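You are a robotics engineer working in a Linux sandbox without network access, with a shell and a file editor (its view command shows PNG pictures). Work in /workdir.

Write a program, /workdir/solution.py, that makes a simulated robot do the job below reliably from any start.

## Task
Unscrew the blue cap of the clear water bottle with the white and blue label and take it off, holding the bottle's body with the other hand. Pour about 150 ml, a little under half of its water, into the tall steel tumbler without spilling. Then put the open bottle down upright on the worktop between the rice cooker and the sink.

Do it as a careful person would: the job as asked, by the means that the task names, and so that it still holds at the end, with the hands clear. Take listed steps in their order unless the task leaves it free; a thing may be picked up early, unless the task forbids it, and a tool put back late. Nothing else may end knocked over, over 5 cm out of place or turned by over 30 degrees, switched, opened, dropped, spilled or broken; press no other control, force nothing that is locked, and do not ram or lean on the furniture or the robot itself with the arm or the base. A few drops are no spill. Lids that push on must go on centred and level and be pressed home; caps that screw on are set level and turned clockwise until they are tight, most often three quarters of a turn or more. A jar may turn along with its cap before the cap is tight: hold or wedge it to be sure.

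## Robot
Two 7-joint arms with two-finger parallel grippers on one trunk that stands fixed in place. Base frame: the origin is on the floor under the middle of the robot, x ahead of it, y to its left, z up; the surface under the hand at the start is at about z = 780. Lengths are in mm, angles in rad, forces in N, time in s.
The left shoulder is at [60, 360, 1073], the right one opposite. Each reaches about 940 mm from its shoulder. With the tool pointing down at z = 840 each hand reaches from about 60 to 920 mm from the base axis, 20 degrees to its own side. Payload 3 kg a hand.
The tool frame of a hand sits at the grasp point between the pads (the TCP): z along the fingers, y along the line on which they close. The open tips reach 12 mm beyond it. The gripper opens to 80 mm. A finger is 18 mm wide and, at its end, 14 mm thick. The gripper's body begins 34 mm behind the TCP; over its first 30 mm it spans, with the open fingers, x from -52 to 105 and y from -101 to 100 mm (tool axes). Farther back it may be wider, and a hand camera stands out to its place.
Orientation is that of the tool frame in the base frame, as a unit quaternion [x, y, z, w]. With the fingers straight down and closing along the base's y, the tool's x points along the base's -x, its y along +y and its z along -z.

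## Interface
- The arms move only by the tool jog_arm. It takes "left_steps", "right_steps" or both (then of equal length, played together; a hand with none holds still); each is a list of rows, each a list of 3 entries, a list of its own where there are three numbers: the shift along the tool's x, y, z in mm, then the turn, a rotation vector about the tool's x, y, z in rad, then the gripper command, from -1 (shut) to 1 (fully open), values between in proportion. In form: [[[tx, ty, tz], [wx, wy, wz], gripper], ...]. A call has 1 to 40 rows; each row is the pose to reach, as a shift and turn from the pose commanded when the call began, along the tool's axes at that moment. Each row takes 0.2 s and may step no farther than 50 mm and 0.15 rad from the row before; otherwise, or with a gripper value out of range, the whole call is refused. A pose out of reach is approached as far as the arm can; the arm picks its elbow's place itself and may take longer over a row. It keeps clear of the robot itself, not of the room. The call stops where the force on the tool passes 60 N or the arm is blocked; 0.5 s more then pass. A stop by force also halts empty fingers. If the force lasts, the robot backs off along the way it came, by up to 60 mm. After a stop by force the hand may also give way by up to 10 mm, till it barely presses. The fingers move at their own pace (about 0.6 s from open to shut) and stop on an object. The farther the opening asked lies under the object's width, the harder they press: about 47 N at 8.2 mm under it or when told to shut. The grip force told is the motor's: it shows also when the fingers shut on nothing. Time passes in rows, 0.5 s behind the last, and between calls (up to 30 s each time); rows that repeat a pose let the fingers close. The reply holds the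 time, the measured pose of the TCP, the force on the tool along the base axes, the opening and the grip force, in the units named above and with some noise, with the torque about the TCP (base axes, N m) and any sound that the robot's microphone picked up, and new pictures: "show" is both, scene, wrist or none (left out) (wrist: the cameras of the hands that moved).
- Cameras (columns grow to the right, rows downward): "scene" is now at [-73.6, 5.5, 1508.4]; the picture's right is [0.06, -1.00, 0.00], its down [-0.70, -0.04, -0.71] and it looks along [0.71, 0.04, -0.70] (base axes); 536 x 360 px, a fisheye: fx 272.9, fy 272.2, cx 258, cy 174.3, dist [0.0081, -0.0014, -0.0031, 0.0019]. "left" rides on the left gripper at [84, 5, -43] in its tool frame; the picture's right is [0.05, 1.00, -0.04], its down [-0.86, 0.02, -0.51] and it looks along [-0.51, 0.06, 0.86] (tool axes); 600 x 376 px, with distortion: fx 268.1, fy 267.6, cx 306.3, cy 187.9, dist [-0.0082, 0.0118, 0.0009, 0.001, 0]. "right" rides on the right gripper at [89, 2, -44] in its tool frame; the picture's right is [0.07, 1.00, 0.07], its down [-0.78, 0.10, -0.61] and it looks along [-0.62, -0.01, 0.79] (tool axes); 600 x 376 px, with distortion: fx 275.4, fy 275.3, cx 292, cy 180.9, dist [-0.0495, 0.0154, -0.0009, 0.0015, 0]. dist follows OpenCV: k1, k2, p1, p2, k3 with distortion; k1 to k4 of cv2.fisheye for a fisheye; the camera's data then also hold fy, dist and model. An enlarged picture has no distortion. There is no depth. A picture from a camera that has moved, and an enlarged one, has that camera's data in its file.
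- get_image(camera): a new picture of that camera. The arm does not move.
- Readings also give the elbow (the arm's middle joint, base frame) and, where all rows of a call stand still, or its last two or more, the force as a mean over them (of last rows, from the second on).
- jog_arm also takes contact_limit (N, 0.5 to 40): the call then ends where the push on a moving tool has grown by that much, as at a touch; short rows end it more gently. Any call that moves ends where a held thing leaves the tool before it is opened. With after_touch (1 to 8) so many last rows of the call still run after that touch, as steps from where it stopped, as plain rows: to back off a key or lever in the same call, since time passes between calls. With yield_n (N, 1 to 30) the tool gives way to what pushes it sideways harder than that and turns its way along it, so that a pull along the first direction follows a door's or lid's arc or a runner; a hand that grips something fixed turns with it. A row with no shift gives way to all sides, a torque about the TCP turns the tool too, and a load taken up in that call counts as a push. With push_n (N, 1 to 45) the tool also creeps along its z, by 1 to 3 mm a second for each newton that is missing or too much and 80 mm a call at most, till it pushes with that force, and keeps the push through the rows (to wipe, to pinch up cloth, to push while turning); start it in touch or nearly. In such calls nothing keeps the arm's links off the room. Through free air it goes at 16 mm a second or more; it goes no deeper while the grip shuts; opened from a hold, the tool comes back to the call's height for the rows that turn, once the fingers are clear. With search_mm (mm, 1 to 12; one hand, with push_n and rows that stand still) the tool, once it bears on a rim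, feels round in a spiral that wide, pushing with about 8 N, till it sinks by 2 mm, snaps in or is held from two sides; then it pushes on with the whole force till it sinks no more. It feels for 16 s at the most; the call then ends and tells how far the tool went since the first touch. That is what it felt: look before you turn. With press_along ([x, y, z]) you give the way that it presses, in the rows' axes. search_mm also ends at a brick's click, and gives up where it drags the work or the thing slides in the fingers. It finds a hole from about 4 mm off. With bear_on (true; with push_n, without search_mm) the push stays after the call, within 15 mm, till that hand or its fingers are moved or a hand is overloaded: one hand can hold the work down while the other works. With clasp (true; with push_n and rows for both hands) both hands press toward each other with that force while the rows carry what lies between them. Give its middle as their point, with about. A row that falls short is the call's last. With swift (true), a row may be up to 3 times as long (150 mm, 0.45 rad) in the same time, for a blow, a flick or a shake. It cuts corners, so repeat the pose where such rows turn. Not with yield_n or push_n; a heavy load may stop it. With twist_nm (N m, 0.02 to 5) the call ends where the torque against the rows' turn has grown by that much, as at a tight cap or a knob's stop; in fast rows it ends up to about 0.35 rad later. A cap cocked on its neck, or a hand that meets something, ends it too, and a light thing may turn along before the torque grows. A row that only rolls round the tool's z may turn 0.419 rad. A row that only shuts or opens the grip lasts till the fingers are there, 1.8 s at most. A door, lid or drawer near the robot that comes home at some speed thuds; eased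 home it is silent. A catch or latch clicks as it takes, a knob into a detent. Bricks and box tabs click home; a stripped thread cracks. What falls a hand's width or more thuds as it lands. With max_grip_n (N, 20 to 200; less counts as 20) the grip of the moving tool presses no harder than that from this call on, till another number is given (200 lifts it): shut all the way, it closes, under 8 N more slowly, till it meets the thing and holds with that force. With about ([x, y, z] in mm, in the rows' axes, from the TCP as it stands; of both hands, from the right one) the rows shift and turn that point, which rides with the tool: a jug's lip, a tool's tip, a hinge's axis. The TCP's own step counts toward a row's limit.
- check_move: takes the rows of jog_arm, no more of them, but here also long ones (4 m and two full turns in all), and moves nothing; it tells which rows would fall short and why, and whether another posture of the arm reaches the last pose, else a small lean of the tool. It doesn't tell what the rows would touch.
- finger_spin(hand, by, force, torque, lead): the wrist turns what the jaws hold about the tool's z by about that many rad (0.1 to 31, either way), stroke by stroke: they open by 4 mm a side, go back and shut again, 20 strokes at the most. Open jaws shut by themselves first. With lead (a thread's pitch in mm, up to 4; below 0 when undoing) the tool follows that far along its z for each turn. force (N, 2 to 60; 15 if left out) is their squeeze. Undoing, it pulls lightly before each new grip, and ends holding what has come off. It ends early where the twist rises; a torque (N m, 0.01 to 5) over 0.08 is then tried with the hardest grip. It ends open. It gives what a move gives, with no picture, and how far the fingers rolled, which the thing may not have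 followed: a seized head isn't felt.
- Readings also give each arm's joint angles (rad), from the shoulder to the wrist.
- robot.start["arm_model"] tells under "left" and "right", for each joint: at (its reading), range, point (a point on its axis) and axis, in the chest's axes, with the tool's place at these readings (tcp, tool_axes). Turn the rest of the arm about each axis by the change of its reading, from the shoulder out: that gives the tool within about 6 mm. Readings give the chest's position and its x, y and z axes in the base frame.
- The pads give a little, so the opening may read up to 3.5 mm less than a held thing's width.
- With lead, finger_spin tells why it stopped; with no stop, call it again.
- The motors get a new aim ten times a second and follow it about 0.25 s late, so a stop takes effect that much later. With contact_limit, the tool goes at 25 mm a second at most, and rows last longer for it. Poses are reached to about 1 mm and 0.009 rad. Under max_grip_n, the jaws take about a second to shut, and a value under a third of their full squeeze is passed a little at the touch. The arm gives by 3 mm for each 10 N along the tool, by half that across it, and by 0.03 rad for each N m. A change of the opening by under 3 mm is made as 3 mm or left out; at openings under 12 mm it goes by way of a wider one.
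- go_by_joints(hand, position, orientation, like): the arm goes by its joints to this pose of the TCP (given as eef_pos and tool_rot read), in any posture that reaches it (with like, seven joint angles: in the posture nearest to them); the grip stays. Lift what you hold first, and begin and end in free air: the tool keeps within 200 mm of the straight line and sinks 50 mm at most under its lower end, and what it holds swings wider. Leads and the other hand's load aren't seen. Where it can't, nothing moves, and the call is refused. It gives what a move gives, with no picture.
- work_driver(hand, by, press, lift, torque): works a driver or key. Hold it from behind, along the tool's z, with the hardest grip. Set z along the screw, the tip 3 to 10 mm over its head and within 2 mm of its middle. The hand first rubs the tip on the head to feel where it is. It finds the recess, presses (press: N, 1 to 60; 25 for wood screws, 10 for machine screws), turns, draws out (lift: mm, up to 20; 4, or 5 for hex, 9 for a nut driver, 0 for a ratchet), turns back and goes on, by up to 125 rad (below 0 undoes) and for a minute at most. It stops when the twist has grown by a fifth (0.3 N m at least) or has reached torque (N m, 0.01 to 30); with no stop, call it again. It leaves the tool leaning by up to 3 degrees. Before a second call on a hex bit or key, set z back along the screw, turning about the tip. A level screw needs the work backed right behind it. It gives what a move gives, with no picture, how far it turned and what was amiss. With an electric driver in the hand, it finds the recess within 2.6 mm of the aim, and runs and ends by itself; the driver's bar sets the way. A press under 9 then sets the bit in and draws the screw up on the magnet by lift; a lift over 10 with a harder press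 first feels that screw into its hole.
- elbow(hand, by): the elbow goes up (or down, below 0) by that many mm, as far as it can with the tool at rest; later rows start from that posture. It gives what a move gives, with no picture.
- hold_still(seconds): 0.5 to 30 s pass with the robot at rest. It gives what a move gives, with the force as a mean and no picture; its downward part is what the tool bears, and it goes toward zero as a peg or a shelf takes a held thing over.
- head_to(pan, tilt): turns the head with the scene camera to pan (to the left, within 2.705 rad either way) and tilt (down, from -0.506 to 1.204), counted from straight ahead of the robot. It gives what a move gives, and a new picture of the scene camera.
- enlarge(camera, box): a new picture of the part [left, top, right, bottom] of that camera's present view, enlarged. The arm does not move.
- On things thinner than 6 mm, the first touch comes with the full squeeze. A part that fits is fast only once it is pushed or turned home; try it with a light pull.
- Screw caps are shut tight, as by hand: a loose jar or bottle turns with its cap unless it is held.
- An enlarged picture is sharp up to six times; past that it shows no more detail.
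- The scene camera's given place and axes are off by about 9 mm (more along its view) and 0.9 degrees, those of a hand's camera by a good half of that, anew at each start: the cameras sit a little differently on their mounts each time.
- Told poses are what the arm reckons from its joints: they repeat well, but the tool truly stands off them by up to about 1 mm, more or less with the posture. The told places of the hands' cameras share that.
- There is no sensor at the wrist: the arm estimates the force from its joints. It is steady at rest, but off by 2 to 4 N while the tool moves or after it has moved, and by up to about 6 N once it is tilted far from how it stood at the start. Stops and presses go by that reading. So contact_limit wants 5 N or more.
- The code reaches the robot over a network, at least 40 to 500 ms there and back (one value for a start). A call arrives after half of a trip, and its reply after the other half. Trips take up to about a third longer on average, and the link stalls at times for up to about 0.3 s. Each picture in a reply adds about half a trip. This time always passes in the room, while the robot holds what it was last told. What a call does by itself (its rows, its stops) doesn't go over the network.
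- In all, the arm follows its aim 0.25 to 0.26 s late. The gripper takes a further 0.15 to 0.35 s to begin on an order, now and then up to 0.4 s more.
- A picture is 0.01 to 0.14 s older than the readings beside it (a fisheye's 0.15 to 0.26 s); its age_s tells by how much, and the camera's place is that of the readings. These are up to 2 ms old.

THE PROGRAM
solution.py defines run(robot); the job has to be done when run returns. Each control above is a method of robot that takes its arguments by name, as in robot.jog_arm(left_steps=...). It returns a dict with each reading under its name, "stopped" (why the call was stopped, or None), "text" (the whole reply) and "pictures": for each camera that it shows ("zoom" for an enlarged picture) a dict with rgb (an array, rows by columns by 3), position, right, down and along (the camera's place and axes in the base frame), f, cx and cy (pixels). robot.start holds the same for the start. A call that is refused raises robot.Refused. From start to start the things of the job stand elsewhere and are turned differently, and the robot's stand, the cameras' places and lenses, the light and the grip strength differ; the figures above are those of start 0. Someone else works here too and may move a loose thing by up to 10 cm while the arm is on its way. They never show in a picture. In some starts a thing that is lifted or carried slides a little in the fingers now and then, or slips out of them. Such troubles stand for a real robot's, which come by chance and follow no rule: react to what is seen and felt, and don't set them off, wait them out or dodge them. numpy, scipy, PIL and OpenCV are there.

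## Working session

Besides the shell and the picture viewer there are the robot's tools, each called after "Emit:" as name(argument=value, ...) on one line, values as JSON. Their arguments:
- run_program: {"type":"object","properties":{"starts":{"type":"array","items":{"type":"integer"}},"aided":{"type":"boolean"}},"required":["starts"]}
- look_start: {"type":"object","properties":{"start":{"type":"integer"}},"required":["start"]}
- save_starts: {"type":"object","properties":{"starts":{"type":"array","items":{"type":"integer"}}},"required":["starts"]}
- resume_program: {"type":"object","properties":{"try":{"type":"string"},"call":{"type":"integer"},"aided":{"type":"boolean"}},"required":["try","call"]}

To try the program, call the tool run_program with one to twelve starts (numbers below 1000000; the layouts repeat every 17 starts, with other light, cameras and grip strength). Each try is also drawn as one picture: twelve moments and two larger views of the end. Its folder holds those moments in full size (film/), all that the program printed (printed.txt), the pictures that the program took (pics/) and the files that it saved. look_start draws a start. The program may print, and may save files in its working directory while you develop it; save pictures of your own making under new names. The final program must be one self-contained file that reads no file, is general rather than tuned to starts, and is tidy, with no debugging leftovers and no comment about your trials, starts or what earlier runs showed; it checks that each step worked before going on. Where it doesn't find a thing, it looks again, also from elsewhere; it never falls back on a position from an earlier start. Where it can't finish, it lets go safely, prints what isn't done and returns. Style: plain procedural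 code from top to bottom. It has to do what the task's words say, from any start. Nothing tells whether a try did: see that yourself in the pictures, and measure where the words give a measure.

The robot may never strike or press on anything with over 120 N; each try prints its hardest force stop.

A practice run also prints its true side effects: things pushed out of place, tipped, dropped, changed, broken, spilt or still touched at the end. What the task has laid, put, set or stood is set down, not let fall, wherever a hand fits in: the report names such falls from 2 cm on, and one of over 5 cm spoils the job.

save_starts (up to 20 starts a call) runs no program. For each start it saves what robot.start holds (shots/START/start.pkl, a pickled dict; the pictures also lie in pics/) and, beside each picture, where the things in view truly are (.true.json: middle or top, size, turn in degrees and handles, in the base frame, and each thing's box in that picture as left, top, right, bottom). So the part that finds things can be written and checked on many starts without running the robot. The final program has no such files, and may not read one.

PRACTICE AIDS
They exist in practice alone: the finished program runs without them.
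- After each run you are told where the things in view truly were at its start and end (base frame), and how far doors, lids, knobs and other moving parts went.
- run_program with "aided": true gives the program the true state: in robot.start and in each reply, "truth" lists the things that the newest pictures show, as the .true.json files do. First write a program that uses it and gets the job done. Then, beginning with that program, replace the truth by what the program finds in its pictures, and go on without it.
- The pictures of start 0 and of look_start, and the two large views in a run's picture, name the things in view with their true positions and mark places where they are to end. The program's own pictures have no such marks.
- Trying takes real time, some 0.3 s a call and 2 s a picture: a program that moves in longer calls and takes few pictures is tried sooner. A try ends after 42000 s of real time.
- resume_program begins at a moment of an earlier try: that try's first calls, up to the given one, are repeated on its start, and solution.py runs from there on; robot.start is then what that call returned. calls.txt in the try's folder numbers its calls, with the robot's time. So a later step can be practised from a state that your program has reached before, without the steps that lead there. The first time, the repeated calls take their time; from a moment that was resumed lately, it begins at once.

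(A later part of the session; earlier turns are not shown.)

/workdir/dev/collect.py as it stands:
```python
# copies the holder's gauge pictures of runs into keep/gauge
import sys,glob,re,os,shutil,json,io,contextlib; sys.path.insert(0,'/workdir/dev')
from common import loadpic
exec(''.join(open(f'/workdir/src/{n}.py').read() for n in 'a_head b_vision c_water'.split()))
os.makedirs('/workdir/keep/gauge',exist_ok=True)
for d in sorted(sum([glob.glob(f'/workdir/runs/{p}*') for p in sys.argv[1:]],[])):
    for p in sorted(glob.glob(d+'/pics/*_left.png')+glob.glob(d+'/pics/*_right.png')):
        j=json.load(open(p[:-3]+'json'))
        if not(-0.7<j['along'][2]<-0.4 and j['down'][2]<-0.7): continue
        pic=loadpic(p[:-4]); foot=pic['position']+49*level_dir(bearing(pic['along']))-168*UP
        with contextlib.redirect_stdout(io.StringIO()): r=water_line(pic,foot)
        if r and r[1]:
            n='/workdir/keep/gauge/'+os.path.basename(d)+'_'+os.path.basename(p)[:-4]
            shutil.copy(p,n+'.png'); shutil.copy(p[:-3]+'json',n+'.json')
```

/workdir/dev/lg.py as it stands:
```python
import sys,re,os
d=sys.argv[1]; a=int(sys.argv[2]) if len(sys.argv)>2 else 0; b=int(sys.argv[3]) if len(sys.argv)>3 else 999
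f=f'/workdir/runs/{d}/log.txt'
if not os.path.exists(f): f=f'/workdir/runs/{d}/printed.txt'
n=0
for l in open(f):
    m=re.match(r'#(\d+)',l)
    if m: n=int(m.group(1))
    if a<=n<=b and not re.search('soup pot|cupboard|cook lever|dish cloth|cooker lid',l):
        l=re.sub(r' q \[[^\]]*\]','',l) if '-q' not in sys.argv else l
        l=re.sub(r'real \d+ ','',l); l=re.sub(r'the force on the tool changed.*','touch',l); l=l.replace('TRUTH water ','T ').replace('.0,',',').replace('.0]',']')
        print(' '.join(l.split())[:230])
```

Emit:
run_program(starts=[112,113,114,115,116,117,118,119,120,121,122,111], aided=true)

```text
start 112: the program ran to its end; ended at 125 s after 97 calls; force stops 0; side effects: none; picture: runs/015_start112/film.png
truly, at the start (base frame, mm): water bottle middle [664.0, -36.0, 879.0], turned 157.0 degrees; steel tumbler middle [779.0, 158.0, 870.0], turned 164.0 degrees; back worktop top [719.0, 246.0, 775.0], turned -90.0 degrees; water bottle cap middle [664.0, -36.0, 978.0], turned 157.0 degrees
truly, at the end (base frame, mm): water bottle middle [678.0, 268.0, 879.0], turned 174.0 degrees; steel tumbler middle [779.0, 158.0, 870.0], turned 164.0 degrees; back worktop top [719.0, 246.0, 775.0], turned -90.0 degrees; water bottle cap middle [593.0, -248.0, 783.0], turned 81.0 degrees
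truly, parts that move: sink cupboard left door turns from 0 (shut) to 100 (open) degrees: 0 at the start, 0 to 0 on the way, 0 at the end; rice cooker cook lever slides from 0 (shut) to 16 (open) mm: -0 at the start, -0 to -0 on the way, -0 at the end
Done: poured about 141 ml.

start 113: the program ran to its end; ended at 123 s after 96 calls; force stops 0; side effects: none; picture: runs/015_start113/film.png
truly, at the start (base frame, mm): water bottle middle [646.0, 49.0, 883.0], turned -28.0 degrees; steel tumbler middle [966.0, 280.0, 874.0], turned -6.0 degrees; back worktop top [700.0, 329.0, 779.0], turned -87.0 degrees; water bottle cap middle [646.0, 49.0, 983.0], turned -28.0 degrees
truly, at the end (base frame, mm): water bottle middle [659.0, 352.0, 883.0], turned -9.0 degrees; steel tumbler middle [966.0, 280.0, 874.0], turned -6.0 degrees; back worktop top [700.0, 329.0, 779.0], turned -87.0 degrees; water bottle cap middle [590.0, -165.0, 787.0], turned -102.0 degrees
truly, parts that move: sink cupboard left door turns from 0 (shut) to 100 (open) degrees: 0 at the start, 0 to 0 on the way, 0 at the end; rice cooker cook lever slides from 0 (shut) to 16 (open) mm: -0 at the start, -0 to -0 on the way, -0 at the end
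Done: poured about 145 ml.

start 114: the program ran to its end; ended at 141 s after 96 calls; force stops 0; side effects: none; picture: runs/015_start114/film.png
truly, at the start (base frame, mm): water bottle middle [707.0, 43.0, 889.0], turned -2.0 degrees; steel tumbler middle [836.0, 317.0, 881.0], turned 162.0 degrees; back worktop top [700.0, 347.0, 786.0], turned -83.0 degrees; water bottle cap middle [707.0, 43.0, 989.0], turned -2.0 degrees
truly, at the end (base frame, mm): water bottle middle [695.0, 357.0, 889.0], turned 19.0 degrees; steel tumbler middle [836.0, 317.0, 881.0], turned 162.0 degrees; back worktop top [700.0, 347.0, 786.0], turned -83.0 degrees; water bottle cap middle [639.0, -202.0, 793.0], turned -105.0 degrees
truly, parts that move: sink cupboard right door turns from 0 (shut) to 100 (open) degrees: 0 at the start, 0 to 0 on the way, 0 at the end; rice cooker cook lever slides from 0 (shut) to 16 (open) mm: -0 at the start, -0 to -0 on the way, -0 at the end
Done: poured about 148 ml.

start 115: the program ran to its end; ended at 138 s after 109 calls; force stops 0; side effects: water is still touched; picture: runs/015_start115/film.png
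truly, at the start (base frame, mm): water bottle middle [705.0, -72.0, 881.0], turned 178.0 degrees; steel tumbler middle [919.0, 59.0, 872.0], turned 28.0 degrees; back worktop top [774.0, 232.0, 777.0], turned -94.0 degrees; water bottle cap middle [705.0, -72.0, 981.0], turned 178.0 degrees
truly, at the end (base frame, mm): water bottle middle [732.0, 266.0, 882.0], turned -168.0 degrees; steel tumbler middle [919.0, 59.0, 872.0], turned 28.0 degrees; back worktop top [774.0, 232.0, 777.0], turned -94.0 degrees; soup pot lid middle [1024.0, 354.0, 902.0], turned -98.0 degrees; soup pot middle [1024.0, 354.0, 830.0], turned -98.0 degrees; water bottle cap middle [600.0, -279.0, 785.0], turned 103.0 degrees; rice cooker cook lever middle [891.0, 624.0, 876.0], slid to -0.0 (shut 0.0, open 16.0); dish cloth middle [586.0, -528.0, 772.0], its own corners [[532.0, -397.0, 731.0], [522.0, -655.0, 730.0], [673.0, -659.0, 780.0], [680.0, -399.0, 780.0]], 80% lying open
truly, parts that move: rice cooker cook lever slides from 0 (shut) to 16 (open) mm: -0 at the start, -0 to -0 on the way, -0 at the end
Letting go: the water in the bottle cannot be seen.
Letting go: the left hand did not get where it should (out of reach).
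Letting go: the left hand did not get where it should (out of reach).
Letting go: the left hand did not get where it should (out of reach).
Letting go: the left hand did not get where it should (out of reach).
Not done: about 0 ml are poured, not 150; the bottle does not stand between the rice cooker and the sink.

start 116: the program ran to its end; ended at 103 s after 99 calls; force stops 0; side effects: none; picture: runs/015_start116/film.png
truly, at the start (base frame, mm): water bottle middle [626.0, 9.0, 879.0], turned -99.0 degrees; steel tumbler middle [830.0, 145.0, 870.0], turned -110.0 degrees; back worktop top [687.0, 299.0, 775.0], turned -85.0 degrees; water bottle cap middle [626.0, 9.0, 979.0], turned -99.0 degrees
truly, at the end (base frame, mm): water bottle middle [686.0, 300.0, 879.0], turned -78.0 degrees; steel tumbler middle [830.0, 145.0, 870.0], turned -110.0 degrees; back worktop top [687.0, 299.0, 775.0], turned -85.0 degrees; water bottle cap middle [603.0, -213.0, 783.0], turned 6.0 degrees
truly, parts that move: sink cupboard left door turns from 0 (shut) to 100 (open) degrees: 0 at the start, 0 to 0 on the way, 0 at the end; rice cooker cook lever slides from 0 (shut) to 16 (open) mm: -0 at the start, -0 to -0 on the way, -0 at the end
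Done: poured about 155 ml.

start 117: the program ran to its end; ended at 129 s after 94 calls; force stops 0; side effects: none; picture: runs/015_start117/film.png
truly, at the start (base frame, mm): water bottle middle [737.0, -71.0, 876.0], turned 12.0 degrees; steel tumbler middle [874.0, 143.0, 868.0], turned -20.0 degrees; back worktop top [748.0, 216.0, 773.0], turned -95.0 degrees; water bottle cap middle [737.0, -71.0, 976.0], turned 12.0 degrees
truly, at the end (base frame, mm): water bottle middle [717.0, 246.0, 876.0], turned 26.0 degrees; steel tumbler middle [874.0, 143.0, 868.0], turned -20.0 degrees; back worktop top [748.0, 216.0, 773.0], turned -95.0 degrees; water bottle cap middle [574.0, -288.0, 780.0], turned -63.0 degrees; lid middle [1081.0, -447.0, 916.0], turned -75.0 degrees
truly, parts that move: rice cooker cook lever slides from 0 (shut) to 16 (open) mm: -0 at the start, -0 to -0 on the way, -0 at the end
Done: poured about 142 ml.

start 118: the program ran to its end; ended at 149 s after 119 calls; force stops 0; side effects: none; picture: runs/015_start118/film.png
truly, at the start (base frame, mm): water bottle middle [693.0, -85.0, 880.0], turned -155.0 degrees; steel tumbler middle [972.0, 137.0, 871.0], turned 13.0 degrees; back worktop top [740.0, 214.0, 776.0], turned -92.0 degrees; water bottle cap middle [693.0, -85.0, 979.0], turned -155.0 degrees
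truly, at the end (base frame, mm): water bottle middle [702.0, 250.0, 880.0], turned -139.0 degrees; steel tumbler middle [972.0, 137.0, 871.0], turned 13.0 degrees; back worktop top [740.0, 214.0, 776.0], turned -92.0 degrees
truly, parts that move: sink cupboard right door turns from 0 (shut) to 100 (open) degrees: 0 at the start, 0 to 0 on the way, 0 at the end; rice cooker cook lever slides from 0 (shut) to 16 (open) mm: -0 at the start, -0 to -0 on the way, -0 at the end
Done: poured about 158 ml.

start 119: the program ran to its end; ended at 140 s after 102 calls; force stops 0; side effects: none; picture: runs/015_start119/film.png
truly, at the start (base frame, mm): water bottle middle [740.0, -110.0, 884.0], turned -170.0 degrees; steel tumbler middle [877.0, -27.0, 875.0], turned 21.0 degrees; back worktop top [777.0, 165.0, 780.0], turned -97.0 degrees; water bottle cap middle [740.0, -110.0, 984.0], turned -170.0 degrees
truly, at the end (base frame, mm): water bottle middle [737.0, 202.0, 884.0], turned -141.0 degrees; steel tumbler middle [877.0, -27.0, 875.0], turned 21.0 degrees; back worktop top [777.0, 165.0, 780.0], turned -97.0 degrees; water bottle cap middle [640.0, 129.0, 788.0], turned 90.0 degrees; rice cooker cook lever middle [914.0, 550.0, 879.0], slid to -0.0 (shut 0.0, open 16.0); rice cooker lid middle [863.0, 709.0, 999.0], turned to -0.0 degrees (shut 0.0, open 95.0)
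truly, parts that move: corner cupboard door turns from 0 (shut) to 100 (open) degrees: 0 at the start, 0 to 0 on the way, 0 at the end; rice cooker lid turns from 0 (shut) to 95 (open) degrees: -0 at the start, -0 to -0 on the way, -0 at the end; rice cooker cook lever slides from 0 (shut) to 16 (open) mm: -0 at the start, -0 to -0 on the way, -0 at the end
Done: poured about 143 ml.

start 120: the program ran to its end; ended at 207 s after 147 calls; force stops 0; side effects: none; picture: runs/015_start120/film.png
truly, at the start (base frame, mm): water bottle middle [530.0, 468.0, 878.0], turned 75.0 degrees; steel tumbler middle [612.0, 816.0, 869.0], turned 159.0 degrees; back worktop top [348.0, 723.0, 774.0], turned -46.0 degrees; water bottle cap middle [530.0, 468.0, 978.0], turned 75.0 degrees
truly, at the end (base frame, mm): water bottle middle [351.0, 724.0, 878.0], turned 123.0 degrees; steel tumbler middle [612.0, 816.0, 869.0], turned 159.0 degrees; back worktop top [348.0, 723.0, 774.0], turned -46.0 degrees; water bottle cap middle [617.0, 253.0, 782.0], turned -177.0 degrees
truly, parts that move: rice cooker cook lever slides from 0 (shut) to 16 (open) mm: -0 at the start, -0 to -0 on the way, -0 at the end
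Letting go: the tumbler was not found.
Done: poured about 145 ml.

start 121: the program ran to its end; ended at 135 s after 102 calls; force stops 0; side effects: none; picture: runs/015_start121/film.png
truly, at the start (base frame, mm): water bottle middle [700.0, -249.0, 890.0], turned 65.0 degrees; steel tumbler middle [925.0, -147.0, 881.0], turned -35.0 degrees; back worktop top [893.0, -40.0, 786.0], turned -128.0 degrees; water bottle cap middle [700.0, -249.0, 990.0], turned 65.0 degrees
truly, at the end (base frame, mm): water bottle middle [849.0, 32.0, 890.0], turned 91.0 degrees; steel tumbler middle [925.0, -147.0, 881.0], turned -35.0 degrees; back worktop top [893.0, -40.0, 786.0], turned -128.0 degrees; water bottle cap middle [738.0, -29.0, 794.0], turned 46.0 degrees
truly, parts that move: rice cooker cook lever slides from 0 (shut) to 16 (open) mm: -0 at the start, -0 to -0 on the way, -0 at the end
Done: poured about 143 ml.

start 122: the program ran to its end; ended at 141 s after 97 calls; force stops 0; side effects: none; picture: runs/015_start122/film.png
truly, at the start (base frame, mm): water bottle middle [768.0, -89.0, 874.0], turned 34.0 degrees; steel tumbler middle [898.0, 68.0, 865.0], turned 32.0 degrees; back worktop top [803.0, 233.0, 770.0], turned -89.0 degrees; water bottle cap middle [768.0, -89.0, 974.0], turned 34.0 degrees
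truly, at the end (base frame, mm): water bottle middle [768.0, 249.0, 874.0], turned 40.0 degrees; steel tumbler middle [898.0, 68.0, 865.0], turned 32.0 degrees; back worktop top [803.0, 233.0, 770.0], turned -89.0 degrees; water bottle cap middle [675.0, -299.0, 778.0], turned -44.0 degrees
truly, parts that move: sink cupboard right door turns from 0 (shut) to 100 (open) degrees: 0 at the start, 0 to 0 on the way, 0 at the end; rice cooker cook lever slides from 0 (shut) to 16 (open) mm: -0 at the start, -0 to -0 on the way, -0 at the end
Done: poured about 146 ml.

start 111: the program ran to its end; ended at 114 s after 97 calls; force stops 0; side effects: none; picture: runs/015_start111/film.png
truly, at the start (base frame, mm): water bottle middle [703.0, 20.0, 884.0], turned -8.0 degrees; steel tumbler middle [957.0, 93.0, 875.0], turned -84.0 degrees; back worktop top [738.0, 317.0, 780.0], turned -92.0 degrees; water bottle cap middle [703.0, 20.0, 984.0], turned -8.0 degrees
truly, at the end (base frame, mm): water bottle middle [702.0, 335.0, 885.0], turned 11.0 degrees; steel tumbler middle [957.0, 93.0, 875.0], turned -84.0 degrees; back worktop top [738.0, 317.0, 780.0], turned -92.0 degrees; water bottle cap middle [589.0, -204.0, 788.0], turned -83.0 degrees; dish cloth middle [580.0, -449.0, 775.0], its own corners [[520.0, -320.0, 734.0], [521.0, -579.0, 733.0], [672.0, -577.0, 783.0], [668.0, -316.0, 783.0]], 80% lying open
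truly, parts that move: sink cupboard right door turns from 0 (shut) to 100 (open) degrees: 0 at the start, 0 to 0 on the way, 0 at the end; rice cooker cook lever slides from 0 (shut) to 16 (open) mm: -0 at the start, -0 to -0 on the way, -0 at the end
Done: poured about 152 ml.
```

```bash
cd /workdir; cp solution.py keep/sol_wet_015.py; python3 dev/collect.py 015; python3 dev/lg.py 015_start115 40 200 | cut -c1-220
```

```text
#40 jog_arm left rows 6 t=28.0 [620.7, -84.7, 977.9] F [1.1, 0.7, -1.5] w 80.1 0.1
look left cap guess [-14. -2. 0.] fit [ 1.8 0.5 -0.8]
-> err [0. 0.1 0.3] sd [0.7 0.6 1.3]
#43 jog_arm left rows 4 t=30.3 [631.5, -83.2, 857.9] F [1, 1.9, -4] w 80.1 0.0
look right cap guess [2. 4. 0.] fit [ 0.2 1.8 -1.2]
-> err [0. 0.1 0.2] sd [0.7 0.6 1.3]
#46 jog_arm left rows 5 t=32.9 [702, -72.5, 856.3] F [-0.5, 1.8, -2.8] w 80.1 0.1
water_line [ 14.1 3.2 122.4] 0.004 [ 0.2 -0.4 132.6] 0.036
#48 jog_arm left rows 2 t=35.6 [702.5, -72.4, 856.4] F [0, 1.3, -2.7] w 58.4 20.4
water_line [ 14.8 3.7 122. ] 0.004 [ 2. 0.2 131.6] 0.031
held [-79.1 0. 2.3] squint [-0. 0. 2.3] level 131.6 ml 365
#50 jog_arm right rows 8 t=38.6 [706.2, -71.4, 1064.2] F [-0.9, -0.1, -0.2] w 80.1 0.0
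look right cap guess [2. 2. 0.] fit [-0.1 0.5 0.2]
-> err [-0.1 0.5 0.2] sd [1.1 1.3 1.5]
#53 jog_arm right rows 6 t=41.4 [706.4, -71.8, 1063.4] F [-0.1, 1, -0.1] w 80.1 0.1
look right cap guess [4. 2. 0.] fit [ 0.3 -0. 0.8]
-> err [0.1 0. 0.5] sd [0.7 0.8 1.3]
#56 jog_arm right rows 5 t=44.0 [705.1, -71.9, 988.8] F [0.5, -0.4, 0.8] w 52.1 0.0
#57 finger_spin right rows 0 t=68.0 [704.6, -71.7, 998.2] F [-0.6, -0.5, -0.2] w 31.5 21.3 ['fingers rolled: -7.679', 'strokes: 3', 'stopped: it has come off its thread and is still held']
T bottle cap [705, -72, 990] tilt 0 yaw -102.0
#58 jog_arm right rows 6 t=70.0 [704.4, -71.8, 1073.8] F [-0.5, 0, -0.8] w 31.5 21.1
T bottle cap [704, -72, 1066] tilt 0 yaw -102.0
#59 jog_arm right rows 10 t=72.7 [704.9, -71.3, 1074.3] F [-0.1, -0.5, -0.3] w 31.5 21.0
T bottle cap [705, -71, 1066] tilt 1 yaw 63.0
choose set the cap down [-0.21 0. -1.2 ] ease 0.50 best 0.50
#60 jog_arm right rows 12 t=76.0 [600.8, -279.5, 806] F [-1.1, -0.6, -0.1] w 31.5 21.2
T bottle cap [601, -279, 795] tilt 0 yaw 102.0
#61 jog_arm right rows 12 t=78.0 [601.6, -280.4, 796.7] F [0, 0.3, 0.2] w 31.5 21.3 ["stopped in row 6 (right hand): touch
T bottle cap [602, -280, 785] tilt 0 yaw 103.0
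#62 jog_arm right rows 8 t=79.5 [601.3, -280.3, 796.7] F [0.9, -0.8, 0.7] w 31.5 20.9 ["stopped in row 3 (right hand): touch
T bottle cap [601, -280, 785] tilt 0 yaw 103.0
#63 jog_arm right rows 2 t=81.0 [601.3, -280.3, 796.7] F [0.8, -0.9, 0.6] w 52.5 0.1
T bottle cap [600, -279, 785] tilt 0 yaw 103.0
#64 jog_arm right rows 1 t=82.0 [601.1, -280.2, 800.9] F [-1.1, -1.2, -0.3] w 52.5 0.1
#65 jog_arm right rows 2 t=83.5 [601.2, -280.2, 801] F [-1.2, -1.1, -0.3] w 80.1 0.1
#66 jog_arm right rows 3 t=84.9 [602.5, -280.8, 836.6] F [0.7, -0.6, -0.2] w 80.1 0.1
cap_at_pads [ 0. 0. 0. 0. 0. 0. 0. -0. -0. -0. 0. -0. 0. 0. 0. -0. -0.01 -0.01 -0. -0. -0. -0. -0. -0.54 -0.54]
#68 jog_arm right rows 4 t=86.9 [602.2, -281.1, 972] F [1.2, -0.7, -1.8] w 80.1 0.0
choose watch [ 0.4 250. ] ease 0.50 best 0.50
#69 jog_arm right rows 6 t=88.9 [589.1, -331.1, 1172.5] F [-1.8, 0.6, -0.3] w 80.1 0.1
look right tumbler guess [-5. -3. 0.] fit [ 1.4 2.1 -0.6]
-> err [-0.3 1.2 0.3] sd [1.6 1.1 1.3]
choose pour [0.75 1.25] ease 0.43 best 0.50
#72 jog_arm left rows 16 t=93.9 [706.2, 178.4, 1066.6] F [0.9, 1.4, -7.1] w 58.1 20.9
T bottle [711, 181, 1031] tilt 1 yaw -171.0
#73 hold_still left rows 0 t=95.6 [706.3, 178, 1066.4] F [1, 1.3, -7.2] w 58.1 21.0
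T bottle [711, 180, 1031] tilt 1 yaw -171.0
water_line [ 10.9 12.3 124.9] 0.0 [ 0.3 14.1 131.7] 0.011
#75 hold_still left rows 0 t=98.0 [706.3, 178, 1066.4] F [1, 1.2, -7.3] w 58.1 20.2
water_line [ -1.7 -6.9 129.1] 0.001 [ -1.9 14.1 131.6] 0.01
#77 hold_still left rows 0 t=100.5 [706.3, 178, 1066.4] F [1, 1.3, -7.4] w 58.1 20.8
water_line [ 12.1 -1.8 128.9] 0.0 [ 14.2 -7.8 128.8] 0.011
Letting go: the water in the bottle cannot be seen.
look right tumbler guess [-6. -5. 0.] fit [ 0.9 2.2 -0.6]
-> err [-0.2 1.2 0.3] sd [1.5 1.1 1.3]
choose stand the bottle down [150. 0.5 0.6] ease 0.50 best 0.50
#81 jog_arm left rows 10 t=104.8 [729.9, 265.3, 915.9] F [-3.7, 3.1, 29.1] w 57.7 20.9
T bottle [734, 268, 882] tilt 1 yaw -168.0
choose watch [ 0.4 250. ] ease 0.50 best 0.50
#82 jog_arm right rows 1 t=106.5 [590.9, -330.5, 1171.5] F [-1.4, 0.3, 0.7] w 80.1 0.1
look right tumbler guess [-4. -7. 0.] fit [ 1. 2.5 -0.5]
-> err [-0.2 1.2 0.2] sd [1.5 1.1 1.3]
choose pour [0.75 1.25] ease 0.43 best 0.50
#85 jog_arm left rows 10 t=110.4 [707.3, 179.2, 1052.3] F [-0.1, 0, -8.4] w 57.7 20.2
T bottle [711, 181, 1018] tilt 2 yaw -171.0
Letting go: the left hand did not get where it should (out of reach).
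T bottle [711, 180, 1018] tilt 2 yaw -171.0
look right tumbler guess [-4. -3. 0.] fit [ 0.8 2.2 -0.6]
-> err [-0.1 1.2 0.2] sd [1.5 1.1 1.3]
choose stand the bottle down [150. 0.5 0.6] ease 0.50 best 0.50
#88 jog_arm left rows 10 t=114.0 [730.7, 262.8, 919.2] F [-5.3, 0.6, 34] w 57.7 20.8
T bottle [734, 264, 882] tilt 1 yaw -169.0
choose watch [ 0.4 250. ] ease 0.50 best 0.50
#89 jog_arm right rows 1 t=115.0 [589.6, -331.1, 1172] F [-1.4, -0.2, 1] w 80.1 0.0
look right tumbler guess [-4. -9. 0.] fit [ 1. 2. -0.5]
-> err [-0.1 1.2 0.2] sd [1.5 1.1 1.3]
choose pour [0.75 1.25] ease 0.43 best 0.50
#92 jog_arm left rows 8 t=118.2 [709.3, 179.6, 1049.4] F [2.3, 4, -8.3] w 57.7 20.7
T bottle [711, 181, 1012] tilt 4 yaw -171.0
Letting go: the left hand did not get where it should (out of reach).
look right tumbler guess [-4. -3. 0.] fit [ 0.9 2.5 -0.4]
-> err [-0.1 1.2 0.2] sd [1.4 1. 1.3]
choose stand the bottle down [150. 0.5 0.6] ease 0.50 best 0.50
#95 jog_arm left rows 10 t=122.0 [730.8, 264.3, 918] F [-2.9, 2.8, 34] w 57.7 21.1
T bottle [734, 266, 882] tilt 1 yaw -169.0
choose watch [ 0.4 250. ] ease 0.50 best 0.50
#96 jog_arm right rows 1 t=122.9 [589.8, -330.9, 1172.5] F [-0.7, 1, 0.1] w 80.1 0.0
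look right tumbler guess [-4. -7. 0.] fit [ 0.7 2. -0.6]
-> err [-0. 1.3 0.2] sd [1.4 1. 1.3]
choose pour [0.75 1.25] ease 0.43 best 0.50
#99 jog_arm left rows 9 t=126.4 [709.1, 179, 1050.9] F [2.5, 4.3, -8.4] w 57.7 20.7
T bottle [711, 180, 1014] tilt 4 yaw -171.0
Letting go: the left hand did not get where it should (out of reach).
T bottle [711, 181, 1014] tilt 4 yaw -171.0
look right tumbler guess [-8. -5. 0.] fit [ 0.5 1.8 -0.2]
-> err [-0. 1.3 0.2] sd [1.4 1. 1.3]
choose stand the bottle down [150. 0.5 0.6] ease 0.50 best 0.50
#102 jog_arm left rows 10 t=130.0 [730.2, 265, 917.7] F [-6, 4.2, 32.9] w 57.7 20.8
T bottle [733, 267, 882] tilt 1 yaw -169.0
choose watch [ 0.4 250. ] ease 0.50 best 0.50
#103 jog_arm right rows 1 t=131.0 [589.3, -330.7, 1171.4] F [-1, 0.4, 0.5] w 80.1 0.0
T bottle [734, 267, 882] tilt 1 yaw -169.0
look right tumbler guess [-2. -5. 0.] fit [0.1 1.3 0.1]
-> err [-0. 1.3 0.2] sd [1.4 1. 1.3]
choose pour [0.75 1.25] ease 0.43 best 0.50
#106 jog_arm left rows 9 t=134.5 [709, 180.2, 1051] F [2, 2.5, -9.4] w 57.7 20.5
T bottle [711, 181, 1014] tilt 3 yaw -172.0
Letting go: the left hand did not get where it should (out of reach).
T bottle [711, 181, 1009] tilt 3 yaw -172.0
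look right tumbler guess [-4. -3. 0.] fit [0.7 1.6 0.1]
-> err [0. 1.3 0.2] sd [1.4 1. 1.3]
choose stand the bottle down [150. 0.5 0.6] ease 0.50 best 0.50
#109 jog_arm left rows 10 t=138.3 [729.5, 264.2, 924.4] F [-9.7, 2.2, 45.6] w 57.7 20.6
T bottle [732, 266, 882] tilt 2 yaw -168.0
Not done: about 0 ml are poured, not 150; the bottle does not stand between the rice cooker and the sink.
```

```bash
cd /workdir && python3 dev/lg.py 015_start120 0 40 | cut -c1-200; echo; python3 dev/lg.py 015_start118 0 200 | cut -c1-160
```

```text
T bottle [530, 468, 878] tilt 0 yaw 75.0
TRUTH steel tumbler [612, 816, 869] tilt 0 yaw 159.0
T bottle cap [530, 468, 978] tilt 0 yaw 75.0
look scene cap guess [ 8. -2. 6.] fit [11.2 -3.8 6. ]
-> err [11.2 -3.9 6. ] sd [12.6 12.6 9.2]
look scene tumbler guess [22. 4. 6.] fit [ 2.2 -13.2 18.1]
-> err [ 8. -9.7 6.7] sd [14.5 15. 9.2]
look left cap guess [-5. -4. 7.] fit [-0.3 -2.4 4.3]
-> err [ 0.4 -3.4 4.7] sd [5.2 4.2 5.3]
look left tumbler not seen
look right cap not seen
look right tumbler not seen
#15 jog_arm left rows 3 t=6.9 [357.7, 429.8, 1261.9] F [-1.1, 1.3, 0.9] w 80.0 0.0
#17 jog_arm left rows 3 t=8.7 [357.9, 429.5, 1261.8] F [1.1, 0.9, 0] w 80.0 0.0
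#19 jog_arm left rows 13 t=12.5 [511, 458.4, 1100.2] F [-1.3, 0.5, 0.7] w 80.0 0.2
look left cap guess [ 4. -1. 5.] fit [-0.3 -2.5 3.3]
-> err [ 0.4 -1.8 3.4] sd [3.6 3.4 4.6]
look left tumbler not seen
#23 jog_arm left rows 5 t=15.4 [510.9, 458.6, 1100.3] F [0, 0.1, 0.5] w 80.0 0.1
look left cap guess [-2. 4. 3.] fit [1. 0.5 2.9]
-> err [-0.5 -0.5 3.8] sd [1. 1.1 4.3]
look left tumbler guess [-7. -8. 4.] fit [ 0.2 -1.5 5.2]
-> err [0.8 0.7 4. ] sd [2.6 3.3 4.3]
#28 jog_arm left rows 6 t=18.9 [511.2, 458.6, 1100.7] F [-0.4, 0.5, 2] w 80.0 0.2
look left cap guess [ 3. -7. 4.] fit [-0.9 -0.2 3.9]
-> err [-0.5 -0.3 3.8] sd [0.8 0.9 4.2]
look left tumbler not seen
choose watch [ 0.4 110. ] ease 0.50 best 0.50
#32 jog_arm right rows 14 t=23.8 [591.9, 48.7, 1178.3] F [-0.4, -1.3, -1] w 80.0 0.1
swing_in [1.05 0.5 ] 0.5 0.5 [ 0.56 0.58 -0.33 2.37 -1.55 1.39 -0.22]
#33 go_by_joints left rows 0 t=26.5 [485.8, 324, 1127.5] F [5.7, -1.1, 2.5] w 80.0 0.0
look left cap guess [-1. -2. 4.] fit [-1.7 -3.5 -0.8]
-> err [-0.6 -0.3 0. ] sd [0.7 0.7 1. ]
look right cap guess [9. 4. 0.] fit [8. 5.9 1.2]
-> err [-0.4 -0.3 -0. ] sd [0.7 0.7 1. ]
look right tumbler guess [2. 5. 0.] fit [0.5 3.5 2.1]
-> err [0.6 1.3 0.1] sd [1.8 3. 1.2]
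look left tumbler guess [-3. -7. 0.] fit [-0.6 -1. 0.7]
-> err [0.3 0.9 0.1] sd [1.5 2.4 1.1]
choose grip the bottle [0.] ease 0.50 best 0.50

T bottle [693, -85, 880] tilt 0 yaw -155.0
TRUTH steel tumbler [972, 137, 871] tilt 0 yaw 13.0
T bottle cap [693, -85, 979] tilt 0 yaw -155.0
look scene cap guess [ 7. 17. 5.] fit [19.1 13.3 -3. ]
-> err [18.2 13.1 1.5] sd [14.2 12.8 9. ]
look scene tumbler guess [28. 11. 0.] fit [ 6.9 17.9 9. ]
-> err [11.5 17.4 1.1] sd [15.6 15.4 9. ]
look left cap not seen
look left tumbler guess [-17. -7. 1.] fit None
look left tumbler not seen
look right cap guess [ 0. -2. 2.] fit [ 1.1 -2.7 1. ]
-> err [ 3.1 -0.7 0.8] sd [5.3 4.5 5.5]
look right tumbler guess [ -3. -105. -0.] fit None
look right tumbler guess [-9. 11. -0.] fit None
look right tumbler not seen
#16 jog_arm right rows 8 t=4.6 [677.7, -93.6, 1098.2] F [-0.8, 0.8, 1.3] w 79.9 0.0
look right cap guess [3. 7. 1.] fit [1.7 1.4 2.9]
-> err [-0. 0.5 3. ] sd [2.4 2.4 4.6]
look right tumbler not seen
#20 jog_arm right rows 5 t=6.6 [677.9, -93.9, 1098.6] F [0.5, -0.9, 1.1] w 79.9 0.1
look right cap guess [ 8. -2. 3.] fit [ 0.8 -0.8 4.1]
-> err [-0.2 -1. 4.1] sd [1. 1.2 4.4]
look right tumbler not seen
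#24 jog_arm right rows 6 t=8.8 [677.7, -93.2, 1098.1] F [-0.6, 0.2, 1.5] w 79.9 0.0
look right cap guess [-2. 3. 4.] fit [-0.1 -0.9 4.1]
-> err [-0.3 -0.9 4.1] sd [0.8 0.8 4.4]
look right tumbler not seen
choose watch [ 0.4 110. ] ease 0.50 best 0.50
#28 jog_arm right rows 7 t=11.3 [637.5, -355.1, 1175.6] F [0.7, 2.4, 0.6] w 79.9 0.0
swing_in [0.75 0.5 ] 0.5 0.5 [ 1.1 1. -0.39 1.53 -1.88 1.01 -0.46]
#29 go_by_joints left rows 0 t=14.5 [544.2, -106.5, 1129] F [-1.2, 4.2, -0.1] w 79.9 0.1
look left cap guess [-0. 7. 4.] fit [-1.3 3.4 -1. ]
-> err [-0.3 -0.7 1.7] sd [0.8 0.8 3.2]
look right cap guess [-0. 1. 2.] fit [-0. 1.1 -1.5]
-> err [-0.1 -0.8 0.9] sd [0.7 0.8 3. ]
look right tumbler guess [ -0. -11. -0.] fit [ 0. -1. -2.9]
-> err [-0.6 -0.8 0.1] sd [3. 3.4 3.1]
look left tumbler guess [-7. -7. 0.] fit [ 4.7 -3.5 -2.5]
-> err [-0.1 -2.9 -0.1] sd [2.6 2.5 3.1]
choose grip the bottle [0.] ease 0.50 best 0.50
#38 jog_arm left rows 6 t=17.5 [608.1, -98.7, 976.2] F [-1.7, 3.1, 0.1] w 79.9 0.1
look left cap guess [-14. -1. 1.] fit [0.1 2.4 2. ]
-> err [-0.2 -0.7 1.5] sd [0.7 0.8 2.8]
#41 jog_arm left rows 4 t=19.2 [618, -95.3, 856.9] F [-1.7, 3.6, -0.6] w 79.9 0.1
look right cap guess [-0. 1. 2.] fit [ 0.3 0.7 -0. ]
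-> err [-0.1 -0.7 1.4] sd [0.7 0.7 2.7]
#44 jog_arm left rows 5 t=21.0 [690.6, -85.4, 855.4] F [-2.4, 4.3, -0.3] w 79.9 0.1
water_line [ 9.4 5. 124.9] 0.006 [ -1.1 1.2 133.6] 0.032
#46 jog_arm left rows 2 t=23.5 [690.4, -85.3, 855.8] F [-2, 5.1, 0.4] w 57.0 36.7
T bottle cap [693, -85, 980] tilt 0 yaw -155.0
water_line [ 12.9 5.4 123.3] 0.005 [ 0.6 1.3 132.5] 0.026
held [-79.3 0. 2.2] squint [-0. -0.5 0.9] level 132.5 ml 368
#48 jog_arm right rows 8 t=26.1 [694.3, -84.5, 1064.9] F [-0.2, 0.7, 1] w 79.9 0.1
look right cap guess [4. 6. 1.] fit [ 0.1 -0.3 -0.4]
-> err [ 0. -0.3 0.3] sd [1.1 1.4 1.7]
#51 jog_arm right rows 6 t=28.1 [693.5, -84.1, 1064.7] F [-0.7, -0.4, 0.7] w 79.9 0.1
look right cap guess [-4. -4. 0.] fit [-0.1 -1.3 1.1]
-> err [-0.2 -1. 0.5] sd [0.7 0.8 1.6]
#54 jog_arm right rows 5 t=30.0 [692.8, -86.6, 987.1] F [-0.8, 0.1, 2] w 52.2 0.1
#55 finger_spin right rows 0 t=54.8 [692.7, -85.1, 996.9] F [-1.1, 0.7, 0.1] w 31.4 24.9 ['fingers rolled: -7.679', 'strokes: 3', 'stopped: it has come off its 
T bottle [692, -85, 880] tilt 0 yaw -155.0
T bottle cap [693, -85, 989] tilt 0 yaw -77.0
#56 jog_arm right rows 6 t=56.6 [693.4, -85.4, 1072.7] F [0.3, 0.4, -0.6] w 31.4 24.6
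T bottle cap [693, -85, 1065] tilt 0 yaw -77.0
#57 jog_arm right rows 10 t=59.2 [693.1, -85.3, 1071.9] F [0, 0.2, 0.8] w 31.4 25.2
T bottle cap [693, -85, 1064] tilt 1 yaw 88.0
choose set the cap down [-0.21 0. -1.2 ] ease 0.50 best 0.50
#58 jog_arm right rows 12 t=62.3 [594.8, -307.3, 805.6] F [-0.3, -0.1, 2.3] w 31.4 25.1
T bottle cap [595, -307, 798] tilt 0 yaw 125.0
#59 jog_arm right rows 12 t=64.5 [595.2, -309, 791.8] F [-0.1, 0.6, 1.5] w 31.4 25.0 ["stopped in row 8 (right hand): touch
T bottle cap [595, -309, 784] tilt 1 yaw 125.0
#60 jog_arm right rows 2 t=65.9 [595.2, -309, 791.8] F [0.1, 0.5, 0.9] w 51.4 0.1
T bottle cap [605, -311, 785] tilt 3 yaw 125.0
#61 jog_arm right rows 1 t=66.7 [595.3, -308.8, 796] F [0.2, 0.7, 0.1] w 51.4 0.0
T bottle cap [604, -311, 789] tilt 3 yaw 125.0
#62 jog_arm right rows 2 t=68.2 [595.3, -308.8, 796] F [0.2, 0.8, 0.1] w 79.5 0.0
T bottle cap [618, -315, 789] tilt 2 yaw 125.0
#63 jog_arm right rows 3 t=69.4 [595.7, -308.4, 836] F [0, 0.1, 0] w 79.5 0.0
T bottle cap [619, -315, 829] tilt 2 yaw 125.0
cap_at_pads [ 0.33 0.34 0.41 0.36 0.38 0.38 0.4 0.4 0.41 0.41 0.04 0. 0. 0.01 0. 0. 0. -0. -0. -0. -0. -0. -0. -0. -0.01]
#65 jog_arm right rows 5 t=71.1 [596.2, -308.9, 795.7] F [-0.8, 1, 1.9] w 79.5 0.1
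T bottle cap [619, -315, 788] tilt 2 yaw 125.0
#66 jog_arm right rows 2 t=73.3 [595.2, -309.2, 795.4] F [1.5, 0, 1.8] w 51.4 0.0
T bottle cap [605, -312, 788] tilt 1 yaw 125.0
#67 jog_arm right rows 1 t=74.1 [596.1, -308.7, 796.8] F [-0.5, 1, 0.3] w 51.4 0.0
T bottle cap [606, -311, 789] tilt 1 yaw 125.0
#68 jog_arm right rows 2 t=75.5 [596, -308.8, 796.7] F [-0.5, 1, 0.4] w 79.5 0.1
T bottle cap [619, -315, 789] tilt 1 yaw 125.0
#69 jog_arm right rows 3 t=76.6 [596, -308.7, 835.7] F [-0.4, 0.9, 0.9] w 79.5 0.0
T bottle cap [619, -315, 828] tilt 1 yaw 125.0
cap_at_pads [ 0.34 0.35 0.4 0.38 0.38 0.39 0.4 0.41 0.41 0.4 0.03 0. 0.01 0. 0. 0. 0. 0.01 0. -0. -0. -0.01 -0.01 -0. -0. ]
#71 jog_arm right rows 4 t=78.2 [595.1, -309.2, 795.9] F [-0.6, -0.2, 1.4] w 79.5 0.0
T bottle cap [618, -315, 788] tilt 1 yaw 125.0
#72 jog_arm right rows 2 t=80.5 [594.9, -309.2, 795.7] F [-0.4, -0.3, 1.3] w 52.2 0.0
T bottle cap [605, -312, 788] tilt 0 yaw 125.0
#73 jog_arm right rows 1 t=81.3 [594.9, -309.2, 795.7] F [-0.5, -0.3, 1.3] w 52.2 0.1
#74 jog_arm right rows 2 t=82.7 [595.5, -309, 795.8] F [-1.5, 0.9, 0.4] w 79.9 0.0
T bottle cap [619, -315, 788] tilt 1 yaw 125.0
#75 jog_arm right rows 3 t=83.9 [595.7, -308.6, 836.7] F [-0.8, -0.7, 0.7] w 79.9 0.0
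T bottle cap [619, -315, 829] tilt 1 yaw 125.0
cap_at_pads [ 0.36 0.36 0.4 0.38 0.39 0.4 0.42 0.42 0.42 0.37 0. 0. 0. -0. 0. 0. 0. 0. 0. -0. -0.01 -0. -0. -0. -0. ]
#77 jog_arm right rows 5 t=85.6 [595, -308.7, 795.1] F [0.3, 0.2, 1.2] w 79.9 0.1
T bottle cap [618, -315, 787] tilt 0 yaw 126.0
#78 jog_arm right rows 2 t=88.0 [595.7, -308.4, 796] F [0.5, 0.6, 1.3] w 52.2 0.0
T bottle cap [605, -311, 788] tilt 0 yaw 126.0
#79 jog_arm right rows 1 t=88.8 [594.7, -309.7, 796.1] F [0.4, 0.6, 0.3] w 52.2 0.0
T bottle cap [605, -312, 788] tilt 1 yaw 125.0
#80 jog_arm right rows 2 t=90.2 [594.7, -309.7, 796] F [-0.1, 1.1, 0.8] w 79.9 0.1
T bottle cap [618, -316, 788] tilt 1 yaw 125.0
#81 jog_arm right rows 3 t=91.3 [596.3, -309.1, 835.5] F [-0.1, -0.3, 0.5] w 79.9 0.0
T bottle cap [620, -315, 828] tilt 1 yaw 125.0
cap_at_pads [ 0.33 0.35 0.43 0.38 0.38 0.4 0.4 0.41 0.4 0.38 0.02 0. 0. 0. -0. 0. 0. -0. 0. 0. -0. -0. -0. -0. -0.01]
#83 jog_arm right rows 4 t=92.9 [595, -308.2, 795.9] F [-0.3, 0.3, 2.3] w 79.9 0.0
T bottle cap [618, -314, 788] tilt 1 yaw 125.0
#84 jog_arm right rows 2 t=95.3 [595, -308.2, 796] F [0.4, 0.3, 1.2] w 52.2 0.0
T bottle cap [605, -311, 788] tilt 0 yaw 125.0
#85 jog_arm right rows 1 t=96.0 [596.3, -309.3, 795.7] F [0.5, -1, 1.6] w 52.2 0.0
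T bottle cap [606, -312, 788] tilt 1 yaw 125.0
#86 jog_arm right rows 2 t=97.5 [595.6, -309.2, 795.8] F [0, 0.4, 2.7] w 79.9 0.0
T bottle cap [619, -315, 788] tilt 1 yaw 125.0
#87 jog_arm right rows 3 t=98.7 [595.6, -308.9, 836.6] F [0.8, 0.1, -1.2] w 79.9 0.1
T bottle cap [619, -315, 828] tilt 1 yaw 125.0
cap_at_pads [ 0.37 0.38 0.4 0.37 0.37 0.39 0.4 0.4 0.41 0.39 0.02 0. 0. 0.01 0. 0. 0. 0. 0. -0. -0. -0. -0.01 -0.01 -0. ]
#89 jog_arm right rows 5 t=100.4 [596, -308.7, 795.6] F [0, 0.7, 1.4] w 79.9 0.0
T bottle cap [619, -315, 788] tilt 1 yaw 125.0
#90 jog_arm right rows 5 t=102.0 [595.6, -309.2, 971] F [0.2, 1, -0.4] w 79.9 0.1
T bottle cap [619, -315, 963] tilt 1 yaw 125.0
choose watch [ 0.55 110. ] ease 0.50 best 0.50
#91 jog_arm right rows 7 t=104.0 [730.2, -396.7, 1176] F [-1.2, 2.3, 0.1] w 79.9 0.0
T bottle cap [754, -403, 1169] tilt 29 yaw 120.0
T bottle cap [754, -403, 1168] tilt 29 yaw 120.0
T bottle cap [753, -403, 1168] tilt 29 yaw 120.0
look right tumbler guess [ 2. -5. 0.] fit [ 0. -1. 0.2]
-> err [-0.2 -2.7 0.4] sd [2.1 2.3 2. ]
choose pour [0.75 1.25] ease 0.43 best 0.50
#94 jog_arm left rows 18 t=109.3 [750.9, 231.6, 1065.1] F [-1.6, 3.4, -3.5] w 57.0 36.4
T bottle [753, 233, 1089] tilt 0 yaw -134.0
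T bottle cap [754, -402, 1168] tilt 29 yaw 120.0
#95 hold_still left rows 0 t=110.9 [750.9, 231.6, 1065.1] F [-1.6, 3.4, -3.4] w 57.0 35.7
water_line [ 14.1 14. 120. ] 0.005 [ -0.6 0.3 132.2] 0.029
gauge [-79.5 0.8 1.9] seat [ 0. 0. -0.5] level 132.5 poured 0
look left tumbler not seen
look right tumbler guess [ 4. -7. 0.] fit [-0.3 -2.2 0.1]
-> err [-0.3 -2.7 0.4] sd [2. 2.2 2. ]
#100 jog_arm left rows 10 t=115.1 [845.6, 248.1, 1007] F [-1.1, 1.7, -4.1] w 57.0 36.7
T bottle [861, 237, 1022] tilt 50 yaw -134.0
look right tumbler guess [ 2. -9. 0.] fit [-0. -1.7 -0.1]
-> err [-0.3 -2.6 0.4] sd [1.9 2.1 2. ]
tilts [70.7, 72.7, 74.7, 76.2, 77.6, 78.1, 78.6, 79.1, 79.6, 80.1, 80.6, 81.2, 81.7, 82.2, 82.7, 83.2, 83.7, 84.2, 84.7, 85.2, 85.7, 86.2, 86.8, 87.3, 87.8, 88.
#103 jog_arm left rows 5 t=117.0 [860.7, 233.7, 973.5] F [-1.9, 2.4, -1.6] w 57.0 36.1
T bottle [879, 220, 981] tilt 69 yaw -133.0
#104 jog_arm left rows 39 t=125.4 [860.5, 234.1, 975.6] F [-1.2, 1.7, -2.9] w 57.0 35.4
T bottle [879, 221, 984] tilt 68 yaw -133.0
#105 jog_arm left rows 15 t=129.0 [749.3, 233, 1064.9] F [-1.3, 3.7, -3.5] w 57.0 36.1 ['heard: thud']
T bottle [751, 234, 1089] tilt 1 yaw -134.0
T bottle cap [835, -381, 775] tilt 148 yaw 88.0
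#106 hold_still left rows 0 t=130.6 [749.3, 233, 1064.9] F [-1.4, 3.6, -3.3] w 57.0 35.9 ['heard: thud']
T bottle [752, 234, 1089] tilt 1 yaw -134.0
water_line [ 1. 0.7 119.6] 0.207 [ -0.7 -0.5 120.5] 0.036
depth 43.5 0.13 0.069
gauge [-80. 1. 3.5] seat [ 0. 0. -0.7] level 76.5 poured 158
look right tumbler guess [ 4. -7. 0.] fit [-0.1 -1.6 -0. ]
-> err [-0.3 -2.6 0.4] sd [1.8 2.1 2. ]
choose stand the bottle down [150. 0.5 0.6] ease 0.50 best 0.50
#110 jog_arm left rows 9 t=133.9 [701.2, 247, 900.6] F [-2.3, 3.7, -3.4] w 57.0 35.9
T bottle [703, 248, 925] tilt 0 yaw -139.0
#111 hold_still left rows 0 t=135.5 [701, 247.2, 901.2] F [-2.2, 3.6, -3.4] w 57.0 36.2
water_line [ -0.6 0.7 120.2] 0.196 [ -2.4 -0.4 121.3] 0.035
depth 43.5 0.118 0.055
gauge [-79.8 1. 3.4] seat [ 0. 0. -0.7] level 76.5 poured 158
#113 jog_arm left rows 3 t=137.1 [699.6, 247.4, 870.1] F [-0.6, 3.1, -1.2] w 57.0 35.6
T bottle [702, 248, 894] tilt 1 yaw -139.0
#114 jog_arm left rows 12 t=139.4 [700, 247.9, 856.2] F [0.4, 3.4, 0.4] w 57.0 35.8 ["stopped in row 8 (left hand): touch
T bottle [702, 249, 880] tilt 1 yaw -139.0
#115 jog_arm left rows 15 t=144.3 [700, 247.9, 856.3] F [0.2, 3.6, 0.9] w 79.9 0.0
T bottle [702, 250, 880] tilt 0 yaw -139.0
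#116 jog_arm left rows 5 t=146.1 [631.5, 216.2, 857] F [-1.5, 4.4, 0.8] w 79.9 0.0
#117 jog_arm left rows 5 t=148.4 [582.5, 191.7, 1035.1] F [-1.1, 4.1, 0.6] w 79.9 0.1
look left ring guess [1. 1. 0.] fit [-0.3 -0.5 1.2]
-> err [ 0.2 -0.3 0.6] sd [2. 1.5 1.6]
Done: poured about 158 ml.
```

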